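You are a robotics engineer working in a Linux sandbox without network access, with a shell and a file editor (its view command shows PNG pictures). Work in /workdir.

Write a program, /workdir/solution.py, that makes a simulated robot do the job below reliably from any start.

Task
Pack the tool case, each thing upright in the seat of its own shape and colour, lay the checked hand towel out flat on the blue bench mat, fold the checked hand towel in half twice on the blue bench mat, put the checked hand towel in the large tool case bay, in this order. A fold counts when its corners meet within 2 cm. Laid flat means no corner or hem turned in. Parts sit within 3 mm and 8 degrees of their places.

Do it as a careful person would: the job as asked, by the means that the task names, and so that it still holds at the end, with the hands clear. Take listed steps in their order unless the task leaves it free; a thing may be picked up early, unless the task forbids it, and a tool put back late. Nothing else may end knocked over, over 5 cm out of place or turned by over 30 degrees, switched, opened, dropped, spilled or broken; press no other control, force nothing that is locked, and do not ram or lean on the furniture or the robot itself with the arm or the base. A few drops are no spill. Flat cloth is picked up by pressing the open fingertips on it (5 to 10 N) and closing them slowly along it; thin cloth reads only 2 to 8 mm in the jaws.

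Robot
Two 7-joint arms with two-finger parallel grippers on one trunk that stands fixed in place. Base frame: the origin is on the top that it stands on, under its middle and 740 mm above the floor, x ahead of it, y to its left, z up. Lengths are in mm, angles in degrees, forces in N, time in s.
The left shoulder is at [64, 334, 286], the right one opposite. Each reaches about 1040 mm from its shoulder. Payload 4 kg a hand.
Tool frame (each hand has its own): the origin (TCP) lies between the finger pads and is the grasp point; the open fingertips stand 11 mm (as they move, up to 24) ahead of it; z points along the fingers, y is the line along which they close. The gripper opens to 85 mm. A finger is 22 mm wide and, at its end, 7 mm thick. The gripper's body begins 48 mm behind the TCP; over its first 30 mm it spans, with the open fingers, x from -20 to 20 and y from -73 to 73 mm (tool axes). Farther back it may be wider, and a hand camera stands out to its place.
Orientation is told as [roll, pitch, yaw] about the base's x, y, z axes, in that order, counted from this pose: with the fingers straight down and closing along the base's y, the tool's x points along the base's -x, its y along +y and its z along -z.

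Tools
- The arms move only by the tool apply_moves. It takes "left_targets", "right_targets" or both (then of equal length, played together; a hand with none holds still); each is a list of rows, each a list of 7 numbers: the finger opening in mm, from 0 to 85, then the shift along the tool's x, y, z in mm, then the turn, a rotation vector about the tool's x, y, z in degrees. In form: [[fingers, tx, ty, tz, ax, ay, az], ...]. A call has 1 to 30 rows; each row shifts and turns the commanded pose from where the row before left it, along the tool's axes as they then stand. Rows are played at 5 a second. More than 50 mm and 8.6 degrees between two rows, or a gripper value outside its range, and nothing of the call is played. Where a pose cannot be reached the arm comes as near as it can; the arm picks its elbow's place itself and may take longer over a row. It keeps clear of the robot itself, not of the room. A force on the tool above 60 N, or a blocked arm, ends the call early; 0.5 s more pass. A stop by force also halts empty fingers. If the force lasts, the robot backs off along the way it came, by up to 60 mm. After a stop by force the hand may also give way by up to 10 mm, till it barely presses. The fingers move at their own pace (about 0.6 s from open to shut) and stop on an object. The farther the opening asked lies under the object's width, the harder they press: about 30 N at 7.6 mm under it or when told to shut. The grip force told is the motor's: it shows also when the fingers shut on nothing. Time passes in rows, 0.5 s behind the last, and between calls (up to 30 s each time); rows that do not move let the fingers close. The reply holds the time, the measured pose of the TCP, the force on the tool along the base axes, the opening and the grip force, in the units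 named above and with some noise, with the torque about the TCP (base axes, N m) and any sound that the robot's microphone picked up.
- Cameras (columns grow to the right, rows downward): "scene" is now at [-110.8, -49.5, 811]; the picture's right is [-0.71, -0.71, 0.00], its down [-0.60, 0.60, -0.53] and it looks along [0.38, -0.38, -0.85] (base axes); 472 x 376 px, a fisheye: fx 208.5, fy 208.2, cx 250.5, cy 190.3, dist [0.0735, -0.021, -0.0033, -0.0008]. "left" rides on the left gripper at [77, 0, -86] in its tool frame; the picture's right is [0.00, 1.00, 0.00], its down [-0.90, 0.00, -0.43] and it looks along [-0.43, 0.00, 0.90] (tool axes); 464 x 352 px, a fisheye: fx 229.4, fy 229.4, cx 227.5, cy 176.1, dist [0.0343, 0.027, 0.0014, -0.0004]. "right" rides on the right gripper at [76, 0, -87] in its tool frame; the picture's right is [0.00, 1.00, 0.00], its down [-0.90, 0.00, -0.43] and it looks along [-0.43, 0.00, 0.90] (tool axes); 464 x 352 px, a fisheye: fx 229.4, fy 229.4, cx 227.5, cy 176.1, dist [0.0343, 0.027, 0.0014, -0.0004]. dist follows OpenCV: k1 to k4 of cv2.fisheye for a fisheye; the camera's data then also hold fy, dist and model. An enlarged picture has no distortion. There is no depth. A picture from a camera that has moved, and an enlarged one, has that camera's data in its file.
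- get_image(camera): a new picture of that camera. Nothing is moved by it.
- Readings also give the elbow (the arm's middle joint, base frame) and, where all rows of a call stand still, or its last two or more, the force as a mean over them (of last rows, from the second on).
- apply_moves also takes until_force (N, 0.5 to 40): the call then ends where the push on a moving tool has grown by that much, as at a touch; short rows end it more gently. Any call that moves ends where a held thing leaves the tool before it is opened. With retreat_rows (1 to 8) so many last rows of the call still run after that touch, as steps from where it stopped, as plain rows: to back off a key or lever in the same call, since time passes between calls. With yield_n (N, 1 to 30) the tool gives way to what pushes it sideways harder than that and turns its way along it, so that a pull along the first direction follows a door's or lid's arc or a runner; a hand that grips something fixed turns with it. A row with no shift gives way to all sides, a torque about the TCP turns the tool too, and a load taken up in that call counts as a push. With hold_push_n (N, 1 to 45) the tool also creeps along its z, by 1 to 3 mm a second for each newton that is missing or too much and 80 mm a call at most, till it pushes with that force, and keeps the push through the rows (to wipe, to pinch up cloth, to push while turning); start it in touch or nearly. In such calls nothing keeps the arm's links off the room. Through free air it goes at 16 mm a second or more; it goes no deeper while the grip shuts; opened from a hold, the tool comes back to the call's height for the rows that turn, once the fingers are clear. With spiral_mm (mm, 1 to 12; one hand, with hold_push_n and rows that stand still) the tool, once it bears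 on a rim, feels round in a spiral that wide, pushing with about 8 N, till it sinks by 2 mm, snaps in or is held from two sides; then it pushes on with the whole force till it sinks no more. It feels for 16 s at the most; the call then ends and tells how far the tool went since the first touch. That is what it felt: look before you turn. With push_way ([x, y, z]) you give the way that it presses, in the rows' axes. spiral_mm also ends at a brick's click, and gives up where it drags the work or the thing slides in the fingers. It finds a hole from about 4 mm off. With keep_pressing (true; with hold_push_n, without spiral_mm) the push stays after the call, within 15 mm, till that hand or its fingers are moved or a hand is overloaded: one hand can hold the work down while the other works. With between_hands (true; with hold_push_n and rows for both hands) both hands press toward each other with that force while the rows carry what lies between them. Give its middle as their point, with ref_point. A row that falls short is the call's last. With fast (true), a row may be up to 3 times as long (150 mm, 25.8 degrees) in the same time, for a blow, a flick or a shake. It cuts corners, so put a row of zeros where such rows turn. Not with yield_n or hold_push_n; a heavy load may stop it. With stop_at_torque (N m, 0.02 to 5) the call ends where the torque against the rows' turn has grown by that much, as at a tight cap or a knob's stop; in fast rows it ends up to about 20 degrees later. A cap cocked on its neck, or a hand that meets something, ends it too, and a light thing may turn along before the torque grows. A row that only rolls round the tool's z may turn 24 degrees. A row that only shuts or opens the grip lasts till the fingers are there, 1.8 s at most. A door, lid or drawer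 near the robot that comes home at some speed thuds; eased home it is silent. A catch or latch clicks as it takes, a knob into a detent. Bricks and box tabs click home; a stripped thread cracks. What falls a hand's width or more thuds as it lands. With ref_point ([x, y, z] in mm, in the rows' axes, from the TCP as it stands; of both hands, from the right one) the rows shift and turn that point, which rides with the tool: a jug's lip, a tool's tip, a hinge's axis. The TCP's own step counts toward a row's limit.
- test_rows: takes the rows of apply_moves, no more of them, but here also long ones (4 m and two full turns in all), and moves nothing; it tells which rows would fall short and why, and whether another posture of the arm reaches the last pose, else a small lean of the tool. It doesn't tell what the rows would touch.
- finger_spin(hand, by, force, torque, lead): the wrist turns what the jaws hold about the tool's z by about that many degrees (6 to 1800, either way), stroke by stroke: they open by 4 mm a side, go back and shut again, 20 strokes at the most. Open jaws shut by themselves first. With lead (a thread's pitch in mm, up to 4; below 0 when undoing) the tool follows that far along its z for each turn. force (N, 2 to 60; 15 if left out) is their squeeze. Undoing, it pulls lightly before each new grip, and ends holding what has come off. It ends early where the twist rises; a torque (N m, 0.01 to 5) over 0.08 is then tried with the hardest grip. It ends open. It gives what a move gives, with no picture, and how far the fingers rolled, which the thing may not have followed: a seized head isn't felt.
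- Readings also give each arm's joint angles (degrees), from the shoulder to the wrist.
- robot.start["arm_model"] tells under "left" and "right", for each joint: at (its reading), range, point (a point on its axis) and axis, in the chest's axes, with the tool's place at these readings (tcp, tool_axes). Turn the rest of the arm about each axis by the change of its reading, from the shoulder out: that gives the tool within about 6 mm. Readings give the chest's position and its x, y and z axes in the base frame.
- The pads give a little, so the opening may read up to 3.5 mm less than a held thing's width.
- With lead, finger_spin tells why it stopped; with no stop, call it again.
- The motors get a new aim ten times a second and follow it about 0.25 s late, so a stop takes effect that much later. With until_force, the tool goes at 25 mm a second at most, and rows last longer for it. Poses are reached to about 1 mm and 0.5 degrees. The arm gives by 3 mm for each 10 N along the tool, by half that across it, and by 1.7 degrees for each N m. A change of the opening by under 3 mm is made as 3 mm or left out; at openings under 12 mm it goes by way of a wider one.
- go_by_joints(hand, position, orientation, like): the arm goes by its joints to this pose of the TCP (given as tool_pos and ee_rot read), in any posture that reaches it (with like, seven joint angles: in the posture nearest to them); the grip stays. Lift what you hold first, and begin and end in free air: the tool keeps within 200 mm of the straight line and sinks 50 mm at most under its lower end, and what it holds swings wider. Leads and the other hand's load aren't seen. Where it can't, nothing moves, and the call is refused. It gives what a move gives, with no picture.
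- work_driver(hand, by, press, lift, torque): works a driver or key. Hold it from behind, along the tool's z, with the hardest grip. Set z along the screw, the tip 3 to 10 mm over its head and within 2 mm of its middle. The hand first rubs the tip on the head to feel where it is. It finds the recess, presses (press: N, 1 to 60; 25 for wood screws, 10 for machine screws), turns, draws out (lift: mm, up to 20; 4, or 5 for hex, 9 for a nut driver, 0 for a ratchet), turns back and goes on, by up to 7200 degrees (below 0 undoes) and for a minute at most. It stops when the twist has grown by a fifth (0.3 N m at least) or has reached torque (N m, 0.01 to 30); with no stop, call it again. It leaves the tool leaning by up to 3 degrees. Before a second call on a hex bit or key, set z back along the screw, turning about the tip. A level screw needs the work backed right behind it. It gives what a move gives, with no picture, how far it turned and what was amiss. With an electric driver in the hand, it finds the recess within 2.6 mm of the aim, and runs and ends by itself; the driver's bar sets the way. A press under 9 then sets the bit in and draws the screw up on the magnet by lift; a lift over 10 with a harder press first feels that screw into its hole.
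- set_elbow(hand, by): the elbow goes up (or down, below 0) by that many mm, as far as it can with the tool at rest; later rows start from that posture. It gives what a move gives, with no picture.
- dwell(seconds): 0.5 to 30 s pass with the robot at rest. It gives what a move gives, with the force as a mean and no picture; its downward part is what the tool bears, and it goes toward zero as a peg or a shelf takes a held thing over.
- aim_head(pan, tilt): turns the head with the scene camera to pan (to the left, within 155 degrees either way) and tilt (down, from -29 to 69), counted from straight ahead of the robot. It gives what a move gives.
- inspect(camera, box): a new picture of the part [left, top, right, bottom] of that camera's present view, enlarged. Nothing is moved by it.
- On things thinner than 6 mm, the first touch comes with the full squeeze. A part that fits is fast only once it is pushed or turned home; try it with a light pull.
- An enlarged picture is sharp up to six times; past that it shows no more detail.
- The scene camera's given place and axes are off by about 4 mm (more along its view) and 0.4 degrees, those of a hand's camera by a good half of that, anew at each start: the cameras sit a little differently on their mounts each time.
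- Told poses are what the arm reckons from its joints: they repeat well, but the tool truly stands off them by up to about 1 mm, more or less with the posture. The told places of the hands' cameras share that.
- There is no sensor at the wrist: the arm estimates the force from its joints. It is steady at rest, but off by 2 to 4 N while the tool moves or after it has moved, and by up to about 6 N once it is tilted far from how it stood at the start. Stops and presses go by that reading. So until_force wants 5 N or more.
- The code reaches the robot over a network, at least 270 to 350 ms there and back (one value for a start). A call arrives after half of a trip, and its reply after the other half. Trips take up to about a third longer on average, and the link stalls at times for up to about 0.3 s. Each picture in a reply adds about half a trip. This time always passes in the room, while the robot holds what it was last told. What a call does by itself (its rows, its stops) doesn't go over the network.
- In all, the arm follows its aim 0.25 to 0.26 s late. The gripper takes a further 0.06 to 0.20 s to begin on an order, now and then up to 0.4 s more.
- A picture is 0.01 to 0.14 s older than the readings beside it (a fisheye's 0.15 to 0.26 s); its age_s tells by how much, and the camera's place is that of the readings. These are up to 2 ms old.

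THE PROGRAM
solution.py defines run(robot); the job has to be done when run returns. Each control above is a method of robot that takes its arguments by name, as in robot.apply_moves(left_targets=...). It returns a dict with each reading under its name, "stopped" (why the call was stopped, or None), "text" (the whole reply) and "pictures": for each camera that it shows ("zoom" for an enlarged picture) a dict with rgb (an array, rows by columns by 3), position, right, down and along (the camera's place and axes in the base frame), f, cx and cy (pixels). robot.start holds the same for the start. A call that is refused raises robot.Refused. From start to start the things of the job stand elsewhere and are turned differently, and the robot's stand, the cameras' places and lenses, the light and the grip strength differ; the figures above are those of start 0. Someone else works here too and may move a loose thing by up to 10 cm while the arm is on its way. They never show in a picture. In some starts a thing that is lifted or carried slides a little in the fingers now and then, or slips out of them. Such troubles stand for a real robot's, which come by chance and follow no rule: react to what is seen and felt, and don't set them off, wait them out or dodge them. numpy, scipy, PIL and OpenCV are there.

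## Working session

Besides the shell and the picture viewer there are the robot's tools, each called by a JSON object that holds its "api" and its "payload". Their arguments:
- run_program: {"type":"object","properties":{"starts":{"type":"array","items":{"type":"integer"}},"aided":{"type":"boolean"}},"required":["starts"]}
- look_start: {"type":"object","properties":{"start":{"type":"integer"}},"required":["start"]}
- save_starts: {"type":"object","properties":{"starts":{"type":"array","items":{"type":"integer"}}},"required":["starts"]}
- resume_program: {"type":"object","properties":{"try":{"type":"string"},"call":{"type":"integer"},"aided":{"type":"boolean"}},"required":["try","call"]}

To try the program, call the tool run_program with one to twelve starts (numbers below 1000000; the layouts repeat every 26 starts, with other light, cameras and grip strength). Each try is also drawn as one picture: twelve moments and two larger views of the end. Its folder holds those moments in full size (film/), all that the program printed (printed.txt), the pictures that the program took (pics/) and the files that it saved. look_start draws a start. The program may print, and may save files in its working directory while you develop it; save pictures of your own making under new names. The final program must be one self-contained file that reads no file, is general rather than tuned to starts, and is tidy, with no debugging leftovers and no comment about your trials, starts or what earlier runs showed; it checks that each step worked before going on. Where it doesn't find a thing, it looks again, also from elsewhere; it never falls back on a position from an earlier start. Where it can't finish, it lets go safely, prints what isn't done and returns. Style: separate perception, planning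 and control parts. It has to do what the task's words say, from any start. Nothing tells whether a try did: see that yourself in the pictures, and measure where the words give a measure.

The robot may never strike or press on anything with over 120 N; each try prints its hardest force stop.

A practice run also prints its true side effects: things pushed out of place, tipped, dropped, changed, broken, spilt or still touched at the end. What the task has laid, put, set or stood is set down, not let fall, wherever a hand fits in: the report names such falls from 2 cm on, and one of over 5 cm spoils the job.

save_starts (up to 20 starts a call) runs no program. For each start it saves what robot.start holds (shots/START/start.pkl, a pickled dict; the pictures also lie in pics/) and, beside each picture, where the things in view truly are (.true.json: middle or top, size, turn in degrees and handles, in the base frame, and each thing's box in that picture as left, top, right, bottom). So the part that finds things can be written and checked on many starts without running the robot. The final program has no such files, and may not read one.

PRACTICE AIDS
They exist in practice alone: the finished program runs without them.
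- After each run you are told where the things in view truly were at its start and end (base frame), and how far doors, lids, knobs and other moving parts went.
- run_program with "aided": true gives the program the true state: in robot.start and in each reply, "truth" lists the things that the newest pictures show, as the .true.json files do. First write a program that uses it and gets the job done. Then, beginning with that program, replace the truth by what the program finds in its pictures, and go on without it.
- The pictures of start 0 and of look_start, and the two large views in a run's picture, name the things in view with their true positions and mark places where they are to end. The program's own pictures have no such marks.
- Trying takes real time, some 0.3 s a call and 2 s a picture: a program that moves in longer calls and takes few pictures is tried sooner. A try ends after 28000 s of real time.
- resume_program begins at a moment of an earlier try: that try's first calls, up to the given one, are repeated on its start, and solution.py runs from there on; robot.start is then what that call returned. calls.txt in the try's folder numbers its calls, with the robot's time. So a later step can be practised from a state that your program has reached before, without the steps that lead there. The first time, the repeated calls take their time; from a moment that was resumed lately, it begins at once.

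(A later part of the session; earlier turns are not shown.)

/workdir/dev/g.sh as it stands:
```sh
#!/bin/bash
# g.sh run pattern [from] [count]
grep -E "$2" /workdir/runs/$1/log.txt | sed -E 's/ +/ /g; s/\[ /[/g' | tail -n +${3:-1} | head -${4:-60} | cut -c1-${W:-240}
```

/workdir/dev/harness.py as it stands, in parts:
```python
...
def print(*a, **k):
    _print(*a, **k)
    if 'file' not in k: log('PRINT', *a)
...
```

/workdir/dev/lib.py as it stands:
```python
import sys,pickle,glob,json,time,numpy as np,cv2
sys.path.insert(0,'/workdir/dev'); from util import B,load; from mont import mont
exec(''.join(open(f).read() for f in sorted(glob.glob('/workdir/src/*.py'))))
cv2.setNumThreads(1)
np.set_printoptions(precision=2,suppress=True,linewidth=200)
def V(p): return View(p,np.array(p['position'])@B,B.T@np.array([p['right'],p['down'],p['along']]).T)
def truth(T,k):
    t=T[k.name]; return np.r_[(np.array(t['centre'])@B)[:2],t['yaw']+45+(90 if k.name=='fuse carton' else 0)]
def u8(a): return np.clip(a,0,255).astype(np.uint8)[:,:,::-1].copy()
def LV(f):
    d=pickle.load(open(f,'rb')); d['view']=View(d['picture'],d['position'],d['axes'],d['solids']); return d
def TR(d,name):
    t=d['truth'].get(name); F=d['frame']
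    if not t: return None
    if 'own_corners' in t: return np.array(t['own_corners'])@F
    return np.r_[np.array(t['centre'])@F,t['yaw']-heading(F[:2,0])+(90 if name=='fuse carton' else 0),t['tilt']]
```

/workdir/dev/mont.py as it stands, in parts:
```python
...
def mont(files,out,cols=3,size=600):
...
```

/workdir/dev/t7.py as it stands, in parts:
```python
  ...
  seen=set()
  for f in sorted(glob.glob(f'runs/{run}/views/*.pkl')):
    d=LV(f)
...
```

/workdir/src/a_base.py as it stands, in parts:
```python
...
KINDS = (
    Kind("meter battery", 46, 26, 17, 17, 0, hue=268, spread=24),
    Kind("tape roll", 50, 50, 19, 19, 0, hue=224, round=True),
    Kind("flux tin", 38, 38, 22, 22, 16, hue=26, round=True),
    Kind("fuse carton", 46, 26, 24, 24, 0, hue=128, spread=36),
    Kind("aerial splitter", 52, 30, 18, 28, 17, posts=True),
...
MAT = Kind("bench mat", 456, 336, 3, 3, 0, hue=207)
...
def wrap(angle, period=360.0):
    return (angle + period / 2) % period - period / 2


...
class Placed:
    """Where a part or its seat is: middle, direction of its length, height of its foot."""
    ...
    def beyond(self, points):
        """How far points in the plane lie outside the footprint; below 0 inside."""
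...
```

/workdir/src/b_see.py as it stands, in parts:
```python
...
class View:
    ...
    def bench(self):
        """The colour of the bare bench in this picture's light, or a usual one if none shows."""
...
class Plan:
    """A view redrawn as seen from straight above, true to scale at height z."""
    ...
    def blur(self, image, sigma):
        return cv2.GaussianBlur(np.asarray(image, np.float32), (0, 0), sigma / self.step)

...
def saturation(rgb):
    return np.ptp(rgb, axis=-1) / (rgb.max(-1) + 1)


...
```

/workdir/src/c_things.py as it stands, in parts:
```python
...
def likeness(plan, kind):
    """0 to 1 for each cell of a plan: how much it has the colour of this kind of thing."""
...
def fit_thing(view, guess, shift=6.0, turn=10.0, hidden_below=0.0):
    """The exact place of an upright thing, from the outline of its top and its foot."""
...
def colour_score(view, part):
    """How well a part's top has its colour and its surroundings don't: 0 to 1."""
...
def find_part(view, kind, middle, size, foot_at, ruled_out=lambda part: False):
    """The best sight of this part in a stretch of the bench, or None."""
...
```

```bash
cd /workdir; W=200 dev/g.sh 018_start1 "find_part" 1 16; echo; W=250 dev/g.sh 018_start3 "tape|PRINT|adaptor|lower" 4 50 | sed 's/ j\[[^]]*\]//'
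```

```text
[37|29|c26] find_part meter battery [913.2 -202.2] yaw 86.2 foot 0.0 s0.66 TRUE [912.6 -202.7 9. 86.7 0. ] err [0.6 0.5] -0.5
[37|30|c26] find_part power adaptor [991.4 -174.7] yaw 8.3 foot 0.0 s0.84 TRUE [991.9 -174.8 23. 187.7 0. ] err [-0.5 0.1] 0.5
[43|33|c30] find_part tape roll [804.5 -168.5] yaw 0.0 foot 0.0 s0.79 TRUE [805.2 -169.6 10. -26.3 0. ] err [-0.8 1.1] 26.3
[43|34|c30] find_part aerial splitter [722.5 -171.3] yaw 56.4 foot 0.0 s0.75 TRUE [722.5 -171.3 14. 56.7 0. ] err [0. 0.] -0.3
[47|37|c34] find_part flux tin [513.3 -186.2] yaw 0.0 foot 0.0 s0.67 TRUE [513.1 -185.8 11. 182.7 0. ] err [0.2 -0.4] -2.7
[47|37|c34] find_part fuse carton [644.7 -182.2] yaw 25.2 foot 0.0 s0.73 TRUE [646.1 -182.2 12. 204.7 0. ] err [-1.4 -0. ] 0.5
[47|37|c34] find_part aerial splitter [721.8 -170.9] yaw 56.4 foot 0.0 s0.78 TRUE [722.5 -171.3 14. 56.7 0. ] err [-0.7 0.4] -0.3
[47|38|c34] find_part power adaptor [517.7 -234.5] yaw -0.0 foot 0.0 s0.54 TRUE [991.9 -174.8 23. 187.7 0. ] err [-474.2 -59.7] -7.8
[52|41|c38] find_part flux tin [512.7 -185.5] yaw 0.0 foot 0.0 s0.63 TRUE [513.1 -185.8 11. 182.7 0. ] err [-0.4 0.3] -2.7
[52|41|c38] find_part solder reel [433.3 -177.7] yaw 0.0 foot 0.0 s0.79 TRUE [433.3 -177.6 15. -115.3 0. ] err [0. -0.1] -64.7
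[52|42|c38] find_part power adaptor [516.4 -234. ] yaw 0.2 foot 0.0 s0.55 TRUE [991.9 -174.8 23. 187.7 0. ] err [-475.5 -59.2] -7.5
[84|70|c64] find_part power adaptor [835.2 102. ] yaw 89.7 foot 5.0 s0.53 TRUE [991.9 -174.8 23. 187.7 0. ] err [-156.7 276.8] 82.0
[123|103|c96] find_part meter battery [912.2 -201. ] yaw 86.6 foot 0.0 s0.72 TRUE [912.6 -202.7 9. 86.7 0. ] err [-0.3 1.7] -0.1
[152|127|c113] find_part tape roll [804.1 -168.9] yaw 0.0 foot 0.0 s0.79 TRUE [805.2 -169.6 10. -26.3 0. ] err [-1.1 0.7] 26.3
[180|148|c130] find_part flux tin [512.9 -185.8] yaw 0.0 foot 0.0 s0.84 TRUE [513.1 -185.8 11. 182.7 0. ] err [-0.2 -0. ] -2.7
[192|156|c138] find_part fuse carton [645.4 -182.2] yaw 24.8 foot 0.0 s0.73 TRUE [646.1 -182.2 12. 204.7 0. ] err [-0.7 0. ] 0.1

[30|24|c22] find_seats [('battery', [900.8, -18.7], 0.44), ('roll', [967.2, 27.6], 0.39), ('tin', [970.4, -31.5], 0.46), ('carton', [975.0, 91.9], 0.41), ('splitter', [902.7, 27.2], 0.5), ('reel', [970.4, -79.3], 0.48), ('finder', [907.7, 86.0], 0.41
[30|24|c22] mount_error ([1.35, 1.88, -1.28, -0.26, 0.37, -0.06], [('battery', [897.7, -16.1]), ('roll', [964.7, 30.6]), ('tin', [968.0, -29.1]), ('carton', [972.3, 96.7]), ('splitter', [899.5, 30.0]), ('reel', [968.1, -77.1]), ('finder', [904.4, 90.
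[36|28|c26] find_part tape roll [843.6 -210.8] yaw 0.0 foot 0.0 s0.74 TRUE [844.1 -209.9 10. -11. 0. ] err [-0.5 -0.9] 11.0
[36|29|c26] find_part power adaptor [1001.2 -169.2] yaw 95.2 foot 0.0 s0.83 TRUE [1001.9 -168.3 23. 95. 0. ] err [-0.7 -0.9] 0.3
[40|32|c30] find_part tape roll [843.7 -209.9] yaw 0.0 foot 0.0 s0.81 TRUE [844.1 -209.9 10. -11. 0. ] err [-0.4 -0. ] 11.0
[70|58|c49] lower<pack r [897.2 -16.7 87.4 180.1 -0.1 0.3 20. ] e[-0.2 -0.6 -0.1 -0.4] w25.9 gf13.4 F[-0.8 -0.4 -0.5] 
[72|59|c50] settle<lower r [897.6 -15.7 55.4 180.6 0.2 -0.4 20. ] e[0.2 0.3 -0.1 0.1] w25.9 gf13.1 F[-0.4 -1.2 0.4] 
[75|62|c51] lower<pack r [897.9 -16.6 37.5 180.6 -0.3 0.1 20. ] e[0.5 -0.6 2. 0.1] w25.9 gf13.5 F[-1. -1.6 4.2] 
[75|62|c51] lower contact 1.0
[80|69|c56] plan tape roll grip [841.5 -209.9 31.2 180. 10. -0. 64. ] -> [962.2 30.8 36.2 180. 10. -0. 44. ] cost 0.1/0.2 seated True
[86|73|c59] find_part tape roll [843.7 -210.2] yaw 0.0 foot 0.0 s0.83 TRUE [844.1 -209.9 10. -11. 0. ] err [-0.4 -0.3] 11.0
[95|78|c64] PRINT tape roll: a move was stopped: stopped in row 5 (right hand): the held thing left the tool; the commanded pose is now the measured one
[115|95|c77] lower<pack r [965.2 -29.8 81.6 179.6 10.2 0. 32. ] e[0.1 -0.2 0.7 -0.4] w37.6 gf13.4 F[-2.1 -0.1 -0.6] 
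[116|96|c78] settle<lower r [965.1 -29.9 59. 180.1 9.8 -0.1 32. ] e[0. -0.3 -0.4 0.1] w37.6 gf12.8 F[-1.3 0. 0.3] 
[119|98|c79] lower<pack r [966.2 -29.5 40.8 180.1 9.9 0. 32. ] e[1.1 0.1 1.4 0.1] w37.6 gf12.7 F[-1.3 -1.1 2.7] 
[119|98|c79] lower contact 0.4
[141|118|c94] lower<pack r [970.5 96.8 79.8 180.2 9.9 0.1 40. ] e[-0.1 -0.1 1.2 -0.2] w46.1 gf13.4 F[-2.1 -0.7 -0.5] 
[143|119|c95] settle<lower r [970.9 96. 57.7 180.7 9.9 0.2 40. ] e[0.3 -0.8 -0.6 0.3] w46.1 gf13.3 F[-1.1 -1.1 0.2] 
[144|120|c96] settle<lower r [970.8 97.4 58.5 180.2 9.9 0.1 40. ] e[0.2 0.5 0.2 -0.2] w46.1 gf13.1 F[-1.2 -1.3 0.2] 
[147|122|c97] lower<pack r [970.6 97.1 38.5 180.7 10.3 0.2 40. ] e[-0. 0.3 0.2 0.3] w46.1 gf13.4 F[-2.6 -0.8 1.7] 
[147|122|c97] lower contact -0.8
[152|128|c102] plan tape roll grip [841.5 -210.2 31.2 180. 10. -0. 64. ] -> [963. 30.8 36.2 180. 10. -0. 44. ] cost 0.1/0.2 seated True
[158|131|c105] find_part tape roll [847.3 -191.5] yaw 0.0 foot 0.0 s0.84 TRUE [848.4 -191.5 10. -15. 0. ] err [-1.1 -0. ] 15.0
[158|132|c106] plan tape roll grip [845.1 -191.5 31.2 180. 10. -0. 64. ] -> [963. 30.8 36.2 180. 10. -0. 44. ] cost 0.1/0.2 seated True
[161|134|c109] find_part tape roll [847.3 -191.7] yaw 0.0 foot 0.0 s0.83 TRUE [848.4 -191.5 10. -15. 0. ] err [-1.1 -0.2] 15.0
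[170|141|c115] fit_seat tape roll [964.6 30.6] yaw 0.3 foot 5.0 s0.44 TRUE [904.4 31.2 54. -15. 1. ] err [60.2 -0.6] 15.4
[172|143|c116] lower<pack r [962.2 30.7 74.4 180.2 9.8 0.2 44. ] e[-0.2 0.1 -0.9 0.2] w48.3 gf8.8 F[-2.6 -0.6 -0.6] 
[174|144|c117] settle<lower r [962.6 30.7 55.8 179.8 10.3 -0.4 44. ] e[0.2 0.1 0.6 -0.2] w48.3 gf9.0 F[-2.2 -0.4 0.2] 
[177|147|c118] lower<pack r [962.6 30.5 40.3 180.1 9.9 0.1 44. ] e[0.2 -0.1 5.1 0.1] w48.3 gf10.8 F[-1.3 -1.4 1.3] stopped in row 12 (right hand): the force on the tool changed by as much as was asked; the commanded po
[177|147|c118] lower contact 4.1
[182|150|c122] fit_thing tape roll [963.7 30.6] yaw 0.3 foot 5.0 s0.55 TRUE [965.9 30.5 20. -15. 13. ] err [-2.2 0.1] 15.4
[198|163|c133] lower<pack r [899.5 31.1 75.2 180.1 0.2 0. 24. ] e[0. -0.3 0.2 -0.3] w30.1 gf13.5 F[-1.1 -0.8 -0.4] 
[200|164|c134] settle<lower r [899.1 30.9 54.4 180.6 -0.2 -0.3 24. ] e[-0.3 -0.5 -0.8 0.2] w30.1 gf13.7 F[-0.3 -0.1 -0.8] 
[203|166|c135] lower<pack r [899.5 31.6 37.1 180.3 0. 0. 24. ] e[0. 0.2 1.9 -0.1] w30.1 gf13.6 F[-0.4 -2. 1.6] 
[203|166|c135] lower contact 0.9
[226|184|c150] lower<pack r [904. 91. 76.9 180.2 -0. 0.1 46. ] e[-0.6 -0.2 0. -0.2] w52.0 gf13.6 F[-1.4 -0.1 -0.8] 
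[227|185|c151] settle<lower r [905.2 90.9 55.6 180.2 -0. 0.1 46. ] e[0.6 -0.2 -0.2 -0.2] w52.0 gf13.7 F[-0.6 -0.8 -1.8] 
[230|187|c152] lower<pack r [904.7 91. 36.8 180.5 0.2 -0.3 46. ] e[0.2 -0.1 1. 0.1] w52.0 gf13.2 F[1.8 -2.3 2.1] 
[230|187|c152] lower contact -0.0
[256|207|c169] lower<pack r [965.7 -70.4 91.6 285.2 8.2 -30.9 22. ] e[0.5 -1. 0. 0.2] w28.0 gf13.6 F[-0.8 -2. 0.1] 
[258|208|c170] settle<lower r [965. -68.4 59.3 285.1 8.3 -31. 22. ] e[-0.2 1. -0.6 0.1] w28.0 gf13.5 F[-0.2 -0.2 1.5] 
[259|209|c171] settle<lower r [965.4 -69.8 60.3 285. 8.3 -30.9 22. ] e[0.2 -0.4 0.4 -0. ] w28.0 gf12.8 F[-0.4 -0.4 0. ] 
[262|212|c172] lower<pack r [965.7 -69. 41. 285. 8.3 -30.9 22. ] e[0.5 0.5 1.1 -0. ] w28.0 gf13.5 F[-1.5 -1.1 3.8] 
[262|212|c172] lower contact 0.1
[267|216|c177] plan power adaptor grip [999.6 -169.3 29.7 185.2 10. 0.9 78. ] -> [575.7 2.5 32.7 270. 0. 10. 62. ] cost 0.6/4.0 seated False
[273|220|c180] find_part power adaptor [1002. -169.1] yaw 95.2 foot 0.0 s0.74 TRUE [1001.9 -168.3 23. 95. 0. ] err [0.1 -0.8] 0.2
[285|229|c185] lower<pack r [575.5 2.8 75.5 270.3 0.1 10. 62. ] e[-0.1 0.2 0.2 0.3] w68.0 gf13.3 F[-1.1 -1.8 -1.4] 
[286|229|c186] settle<lower r [575.4 1.8 51.2 269.8 0. 10. 62. ] e[-0.3 -0.7 -0.5 -0.2] w68.0 gf13.2 F[-0. -1.1 0.4] 
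[289|232|c187] lower<pack r [576.4 4.1 33.8 270.3 -0.1 10.1 62. ] e[0.7 1.5 2.1 0.3] w68.0 gf13.6 F[-1. -1.3 6. ] 
[289|232|c187] lower contact 1.1
```

```bash
cd /workdir; W=200 dev/g.sh 018_start0 "c10[0-9]\]|c11[0-9]\]" 1 26| sed 's/ j\[[^]]*\]//'; echo;  W=200 dev/g.sh 018_start5 "PRINT" ; grep -B8 "did not close" runs/018_start5/log.txt | cut -c1-200;  grep -B8 "didn't go" runs/018_start2/log.txt | cut -c1-100 | head -3; W=200 dev/g.sh 018_start2 "tin|lower c"
```

```text
[155|126|c100] plan fuse carton grip [788.4 -157.8 34.3 200.9 9.3 3.6 53. ] -> [971. 93.5 39.3 179.9 10. -0. 40. ] cost 1.3/2.2 seated True
[158|127|c101] approach<pack r [774.7 -163.4 118.5 200.6 9.2 3.4 85. ] e[0.1 -0.4 0.5 -0.3] w85.2 gf0.0 F[-1.2 3.3 -0.1] 
[160|129|c103] view approach<pack right
[160|129|c103] find_part fuse carton [791.2 -157.1] yaw 110.5 foot 0.0 s0.71 TRUE [790. -157. 12. 110.8 0. ] err [1.2 -0.1] -0.3
[162|130|c104] settle<take r [788.9 -158.3 62.7 200.6 9.5 3.5 53. ] e[-0.1 -0.4 0.4 0.1] w53.2 gf0.2 F[0.6 2. -0.9] 
[164|131|c105] take<pack r [788.6 -157.1 34.5 200.7 9.5 3.5 53. ] e[-0.5 0.8 0.2 0.2] w53.2 gf0.0 F[-1.5 0.9 -0.4] 
[165|132|c106] take<pack r [789.6 -158.7 34.6 200.7 9.5 3.5 40. ] e[0.5 -0.8 0.3 0.2] w40.0 gf0.1 F[-0.6 0.4 0.5] 
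[165|132|c106] PRINT fuse carton: the fingers did not close on it as they should
[167|132|c107] let_go<<module> r [789.3 -158.5 109.8 200.3 9.3 3.7 50. ] e[-0.2 0.2 -0.2 -0.4] w50.0 gf0.0 F[-2. 0.6 1.3] 
[169|133|c108] let_go<<module> r [789.7 -158.4 109.6 200.3 9.3 3.8 85. ] e[0.4 0.1 -0.2 0. ] w84.8 gf0.0 F[-1.3 1.6 0.7] 
[169|135|c109] plan tape roll grip [573. 3.4 34.2 180. 10. -0. 64. ] -> [963.2 27.6 36.2 180. 10. -0. 44. ] cost 0.2/0.3 seated True
[172|136|c110] approach<pack r [558.1 3.7 117.8 179.9 10.2 -0. 85. ] e[-0.2 0.2 -0.1 -0.1] w85.2 gf0.0 F[-2. 1.9 -1. ] 
[173|138|c112] view approach<pack right
[176|139|c114] go_to_look<search r [575. 3.6 199.8 180.1 0.3 0.1 85. ] e[-0.2 0.2 -0.2 0.1] w84.8 gf0.2 F[-0.3 1.1 1.3] 
[177|140|c116] view search<approach right
[179|141|c118] go_to_look<search r [608.7 -27.5 200.5 180.1 -0.4 -0.3 85. ] e[-0. -0.6 0.5 0.1] w85.2 gf0.1 F[-0.9 1.8 -0.1] 

[190|152|c121] PRINT aerial splitter: the fingers did not close on it as they should
[331|258|c201] PRINT left []
[178|145|c114]   fit_thing fuse carton [971.3  97.2] yaw 88.8 foot 5.0 s0.54 TRUE [972.8  97.7  17.  269.1   0. ] err [-1.5 -0.5] -0.3
[178|145|c115]   plan aerial splitter grip [ 713.7 -218.    31.2   89.8    0.     0.    44. ] -> [899.2  33.2  36.2 179.5   0.    0.   24. ] cost 0.2/0.6 seated True
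[182|147|c116] approach<pack r [ 713.  -217.9  116.    89.6    0.2    0.1   85. ] e[-0.7  0.1 -0.2 -0.2] w85.1 gf0.0 F[-0.5  1.9  1.2] j[-35, 31, 20, 105, -15, 46, -73] 
[184|149|c118] view approach<pack right
[184|149|c118]   find_part aerial splitter [ 713.5 -215.7] yaw 89.9 foot 0.0 s0.77 TRUE [ 713.8 -216.    14.    90.1    0. ] err [-0.3  0.2] -0.1
[186|150|c119] settle<take r [ 713.5 -215.5   63.7   89.9   -0.2    0.    44. ] e[-0.1  0.3  0.5 -0.1] w43.6 gf0.1 F[0.6 0.2 2.3] j[-36, 37, 18, 107, -18, 39, -70] 
[188|151|c120] take<pack r [ 713.7 -215.8   30.8   89.9    0.3    0.2   44. ] e[ 0.1 -0.1 -0.4 -0.1] w43.6 gf0.1 F[-1.6  1.4  2.5] j[-38, 41, 16, 108, -20, 33, -68] 
[190|152|c121] take<pack r [ 714.  -215.6   30.8   89.9   -0.1   -0.1   24. ] e[ 0.5  0.1 -0.4 -0.1] w23.6 gf0.0 F[-2.5  3.   2.8] j[-37, 41, 17, 108, -20, 34, -69] 
[190|152|c121] PRINT aerial splitter: the fingers did not close on it as they should
[213|178|c145] lower<put_by r [568.7  12.9  38.1 329.8  27.7 -16.2  32. ] e[ 0.2 -0.2  1.  -0.2] w37
[213|178|c145]   lower contact -0.0
[215|179|c146] release<put_by r [569.1  13.6  83.8 329.8  27.6 -16.2  44. ] e[0.3 0.8 0.7 0. ] w43.5
[10|11|c6] find_seats [('battery', [899.0, -6.3], 0.32), ('roll', [965.2, 39.8], 0.28), ('tin', [970.7, -20.8], 0.27), ('carton', [972.2, 105.3], 0.28), ('splitter', [900.4, 39.4], 0.33), ('reel', [97
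[15|16|c10] find_seats [('battery', [899.4, -9.3], 0.46), ('roll', [966.7, 38.7], 0.45), ('tin', [970.4, -21.4], 0.48), ('carton', [974.1, 105.5], 0.46), ('splitter', [893.7, -67.3], 0.28), ('reel', [
[26|26|c18] find_seats [('battery', [898.4, -9.7], 0.47), ('tin', [968.6, -22.6], 0.5), ('reel', [969.1, -71.1], 0.51), ('adaptor', [900.7, -62.5], 0.52)]
[32|31|c22] find_seats [('battery', [896.4, -9.1], 0.47), ('roll', [963.7, 38.8], 0.41), ('tin', [967.4, -21.6], 0.49), ('carton', [971.1, 105.1], 0.37), ('splitter', [898.1, 37.6], 0.48), ('reel', [9
[32|31|c22] mount_error ([-1.62, 0.03, 2.08, 0.03, 0.07, -0.04], [('battery', [898.4, -8.8]), ('roll', [964.9, 38.7]), ('tin', [968.6, -21.2]), ('carton', [972.1, 104.7]), ('splitter', [899.8, 37.6]),
[52|47|c38] find_part flux tin [413.6 -151.5] yaw 0.0 foot 0.0 s0.74 TRUE [412.7 -151. 11. -57.6 0. ] err [0.9 -0.5] 57.6
[68|62|c52] find_part flux tin [413.6 -151.3] yaw 0.0 foot 0.0 s0.66 TRUE [412.7 -151. 11. -57.6 0. ] err [0.9 -0.4] 57.6
[142|125|c107] lower contact 1.0
[173|146|c124] lower contact 0.4
[178|152|c129] plan flux tin grip [417.4 -144.8 35.1 240. -16. -27.7 52. ] -> [962. -17.5 40.1 330. 27.7 -16. 32. ] cost 1.2/2.2 seated True
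[184|156|c132] find_part flux tin [414.6 -149.5] yaw 0.0 foot 0.0 s0.70 TRUE [412.7 -151. 11. -57.6 0. ] err [1.9 1.4] 57.6
[197|165|c138] fit_seat flux tin [968.5 -21. ] yaw 0.6 foot 5.0 s0.54 TRUE [1017.9 -50.8 54. 32.4 0. ] err [-49.5 29.8] -31.9
[203|170|c141] lower contact 9.2
[213|178|c145] lower contact -0.0
[220|184|c150] find_seats [('battery', [901.2, -12.7], 0.32), ('tin', [968.2, -21.0], 0.27), ('carton', [969.7, 105.9], 0.27), ('splitter', [898.1, 39.2], 0.34), ('reel', [968.9, -69.3], 0.26), ('find
[220|184|c150] PRINT flux tin: it didn't go into its seat
[251|205|c165] lower contact 0.7
[281|228|c182] lower contact 1.2
[286|234|c187] plan flux tin grip [572.7 9.2 38.4 180. 10. -0. 52. ] -> [966.8 -19.9 40.4 180. 10. -0. 32. ] cost 0.2/0.3 seated True
[293|238|c190] find_part flux tin [577.4 7.7] yaw 0.0 foot 3.0 s0.90 TRUE [577. 7.3 14. 31.4 0. ] err [0.4 0.5] -31.4
[304|245|c196] fit_seat flux tin [968.5 -21.3] yaw 1.0 foot 5.0 s0.50 TRUE [913.1 -20.5 57. 31.4 0. ] err [55.4 -0.8] -30.5
[310|250|c199] lower contact -0.3
[316|254|c203] fit_thing flux tin [969.3 -22.2] yaw 1.0 foot 5.0 s0.75 TRUE [968.9 -22.2 16. 32.4 0. ] err [0.3 0.1] -31.5
[341|271|c217] lower contact -0.2
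[374|293|c235] lower contact 0.1
[403|313|c252] lower contact -0.1
```

```bash
cd /workdir; cat > dev/t8.py <<'EOF'
from lib import *
K={k.name.split()[1]:k for k in KINDS}
ims=[]
for a in sys.argv[1:]:
    run,c,n=a.split(':')
    d=LV(f'runs/{run}/views/{int(c):04d}.pkl'); v=d['view']; k=K[n]; t=TR(d,k.name)
    foot=max(0,round(t[2]-k.height/2))
    pl=Plan(v,t[:2],k.length+70,k.body+foot,0.5); L=likeness(pl,k)
    ims+=[u8(v.rgb),u8(pl.rgb),u8(np.dstack([L*255]*3))]
    hsv=cv2.cvtColor(pl.rgb,cv2.COLOR_RGB2HSV); b=Placed(k,t[:2],t[3]).beyond(pl.grid)
    g=Placed(k,t[:2],t[3],foot); f=fit_thing(v,g)
    print(n,t,np.percentile(hsv[b<-2],[10,50,90],axis=0).tolist(),'around',np.median(hsv[b>15],0),v.bench.ravel(),'col',colour_score(v,g),'edge',f.score,f.at-t[:2],find_part(v,k,t[:2],k.length+70,lambda a:foot))
mont(ims,'view/a.png',6,240)
EOF
python3 dev/t8.py 018_start1:34:finder 018_start1:38:finder 018_start0:112:roll 018_start0:116:roll 018_start3:122:roll 018_start3:59:roll | sed -E 's/(\.[0-9]{2})[0-9]+/\1/g; s/Kind\([^)]*\)//'
```

```text
finder [ 577.41 -196.72   17.     90.71    0.  ] [[30.97, 0.00, 252.97], [59.99, 0.37, 254.99], [72.43, 0.56, 255.0]] around [ 49.98   0.18 218.18] [254. 252. 218.] col 0.60 edge 0.46 [ 0.3  -0.09] None
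finder [ 577.41 -196.72   17.     90.71    0.  ] [[0.0, 0.0, 253.59], [60.0, 0.31, 255.0], [120.0, 0.53, 255.0]] around [ 49.45   0.28 249.61] [253. 244. 206.] col 0.30 edge 0.32 [2.54 0.42] None
roll [576.31   2.89  13.     4.8    0.  ] [[28.80, 0.35, 48.80], [215.02, 0.49, 143.93], [224.27, 0.65, 212.51]] around [209.24   0.52 189.18] [203.   190.82 166.46] col 0.59 edge 0.38 [0.61 0.1 ] None
roll [576.31   2.89  13.     4.8    0.  ] [[26.74, 0.21, 54.48], [220.96, 0.46, 172.62], [225.49, 0.58, 214.71]] around [209.11   0.52 191.16] [189. 175. 150.] col 0.60 edge 0.35 [ 0.56 -0.11] None
roll [965.93  30.47  20.   -15.04  13.  ] [[22.57, 0.40, 47.00], [224.42, 0.59, 140.95], [230.02, 0.66, 186.35]] around [135.24   0.24 124.41] [152. 142. 144.] col 0.99 edge 0.67 [0.01 0.04] Placed(kind=, at=array([965.94,  30.52]), yaw=np.float64(0.0), foot=10, score=np.float32(0.81))
roll [ 844.15 -209.87   10.    -11.04    0.  ] [[24.29, 0.25, 65.04], [30.01, 0.45, 147.31], [227.02, 0.60, 203.52]] around [ 29.67   0.23 200.4 ] [206. 183. 160.] col 1.0 edge 0.68 [-0.4  -0.38] Placed(kind=, at=array([ 843.71, -210.25]), yaw=np.float64(0.0), foot=0, score=np.float32(0.82))
```

View /workdir/view/a.png

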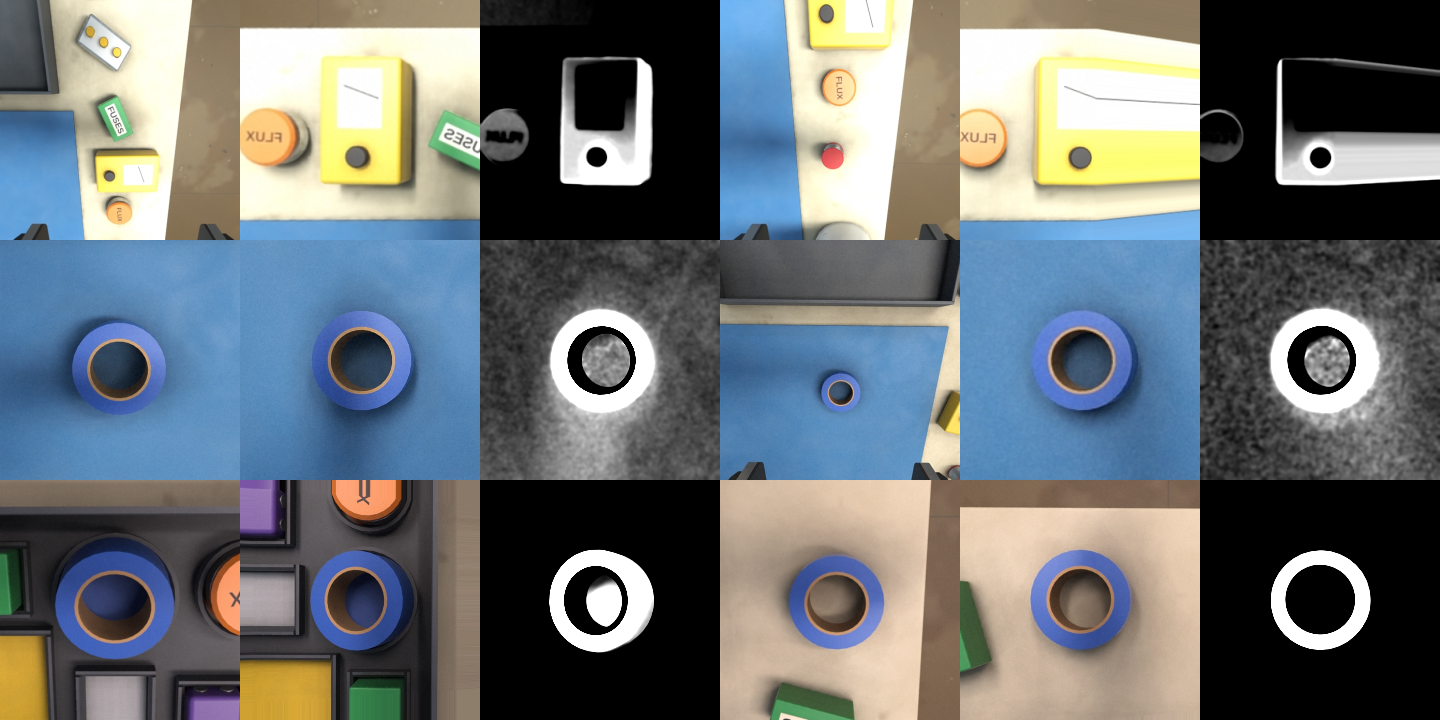

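```bash
cd /workdir; cat > dev/t9.py <<'EOF'
from lib import *
for run in sys.argv[1:]:
    R={}
    for f in sorted(glob.glob(f'runs/{run}/views/*.pkl'))[:40]:
        d=LV(f); v=d['view']
        if not d['who'].startswith(('search','approach')): continue
        for k in KINDS+(MAT,):
            if k.hue is None: continue
            if k is MAT: t=np.array([560,-70,0,0.]); kk=replace(MAT,length=100,width=60,round=False)
            else: t=TR(d,k.name); kk=k
            if t is None: continue
            pl=Plan(v,t[:2],kk.length+10,k.body,1); m=(Placed(kk,t[:2],t[3]).beyond(pl.grid)<-2)&pl.seen
            if m.mean()<.15: continue
            h=cv2.cvtColor(pl.blur(pl.rgb,1),cv2.COLOR_RGB2HSV)[m]; h=h[(np.abs(wrap(h[:,0]-k.hue))<45)&(h[:,1]>.15)&(h[:,2]>80)]
            if len(h)>50: R.setdefault(k.name.split()[1],[]).append((k.hue+np.median(wrap(h[:,0]-k.hue)),np.median(h[:,1]),saturation(v.bench).item()))
    print(run,*[f"{n} {min(x[0] for x in r):.0f}-{max(x[0] for x in r):.0f} s{min(x[1] for x in r):.2f}" for n,r in sorted(R.items())],'bench',round(max(x[2] for r in R.values() for x in r),2),sep=' | ')
EOF
python3 dev/t9.py 018_start{0,1,2,3,4,5} 016_start6
```

```text
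018_start0 | battery 264-266 s0.28 | carton 128-131 s0.34 | finder 47-59 s0.62 | mat 209-209 s0.50 | reel 360-360 s0.63 | roll 222-225 s0.43 | tin 24-38 s0.38 | bench | 0.21
018_start1 | battery 258-261 s0.28 | carton 134-135 s0.41 | finder 50-60 s0.42 | mat 209-209 s0.51 | reel 359-359 s0.60 | roll 221-224 s0.29 | tin 27-40 s0.38 | bench | 0.19
018_start2 | battery 268-268 s0.32 | carton 121-133 s0.20 | finder 59-60 s0.44 | mat 211-212 s0.48 | reel 359-359 s0.53 | roll 226-227 s0.35 | tin 25-33 s0.45 | bench | 0.2
018_start3 | battery 269-272 s0.32 | carton 128-131 s0.33 | finder 42-48 s0.60 | mat 212-212 s0.49 | reel 359-359 s0.67 | roll 226-227 s0.46 | tin 22-27 s0.62 | bench | 0.23
018_start4 | battery 266-266 s0.35 | carton 128-128 s0.40 | finder 49-55 s0.50 | mat 209-209 s0.47 | reel 363-363 s0.47 | roll 223-223 s0.42 | tin 29-37 s0.37 | bench | 0.21
018_start5 | battery 255-255 s0.40 | carton 140-141 s0.36 | finder 48-52 s0.50 | mat 211-211 s0.59 | reel 356-357 s0.45 | roll 222-224 s0.59 | tin 25-27 s0.45 | bench | 0.11
016_start6 | battery 272-275 s0.25 | carton 123-126 s0.38 | finder 50-50 s0.64 | mat 208-208 s0.49 | reel 361-363 s0.53 | roll 224-226 s0.38 | tin 24-25 s0.69 | bench | 0.25
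```

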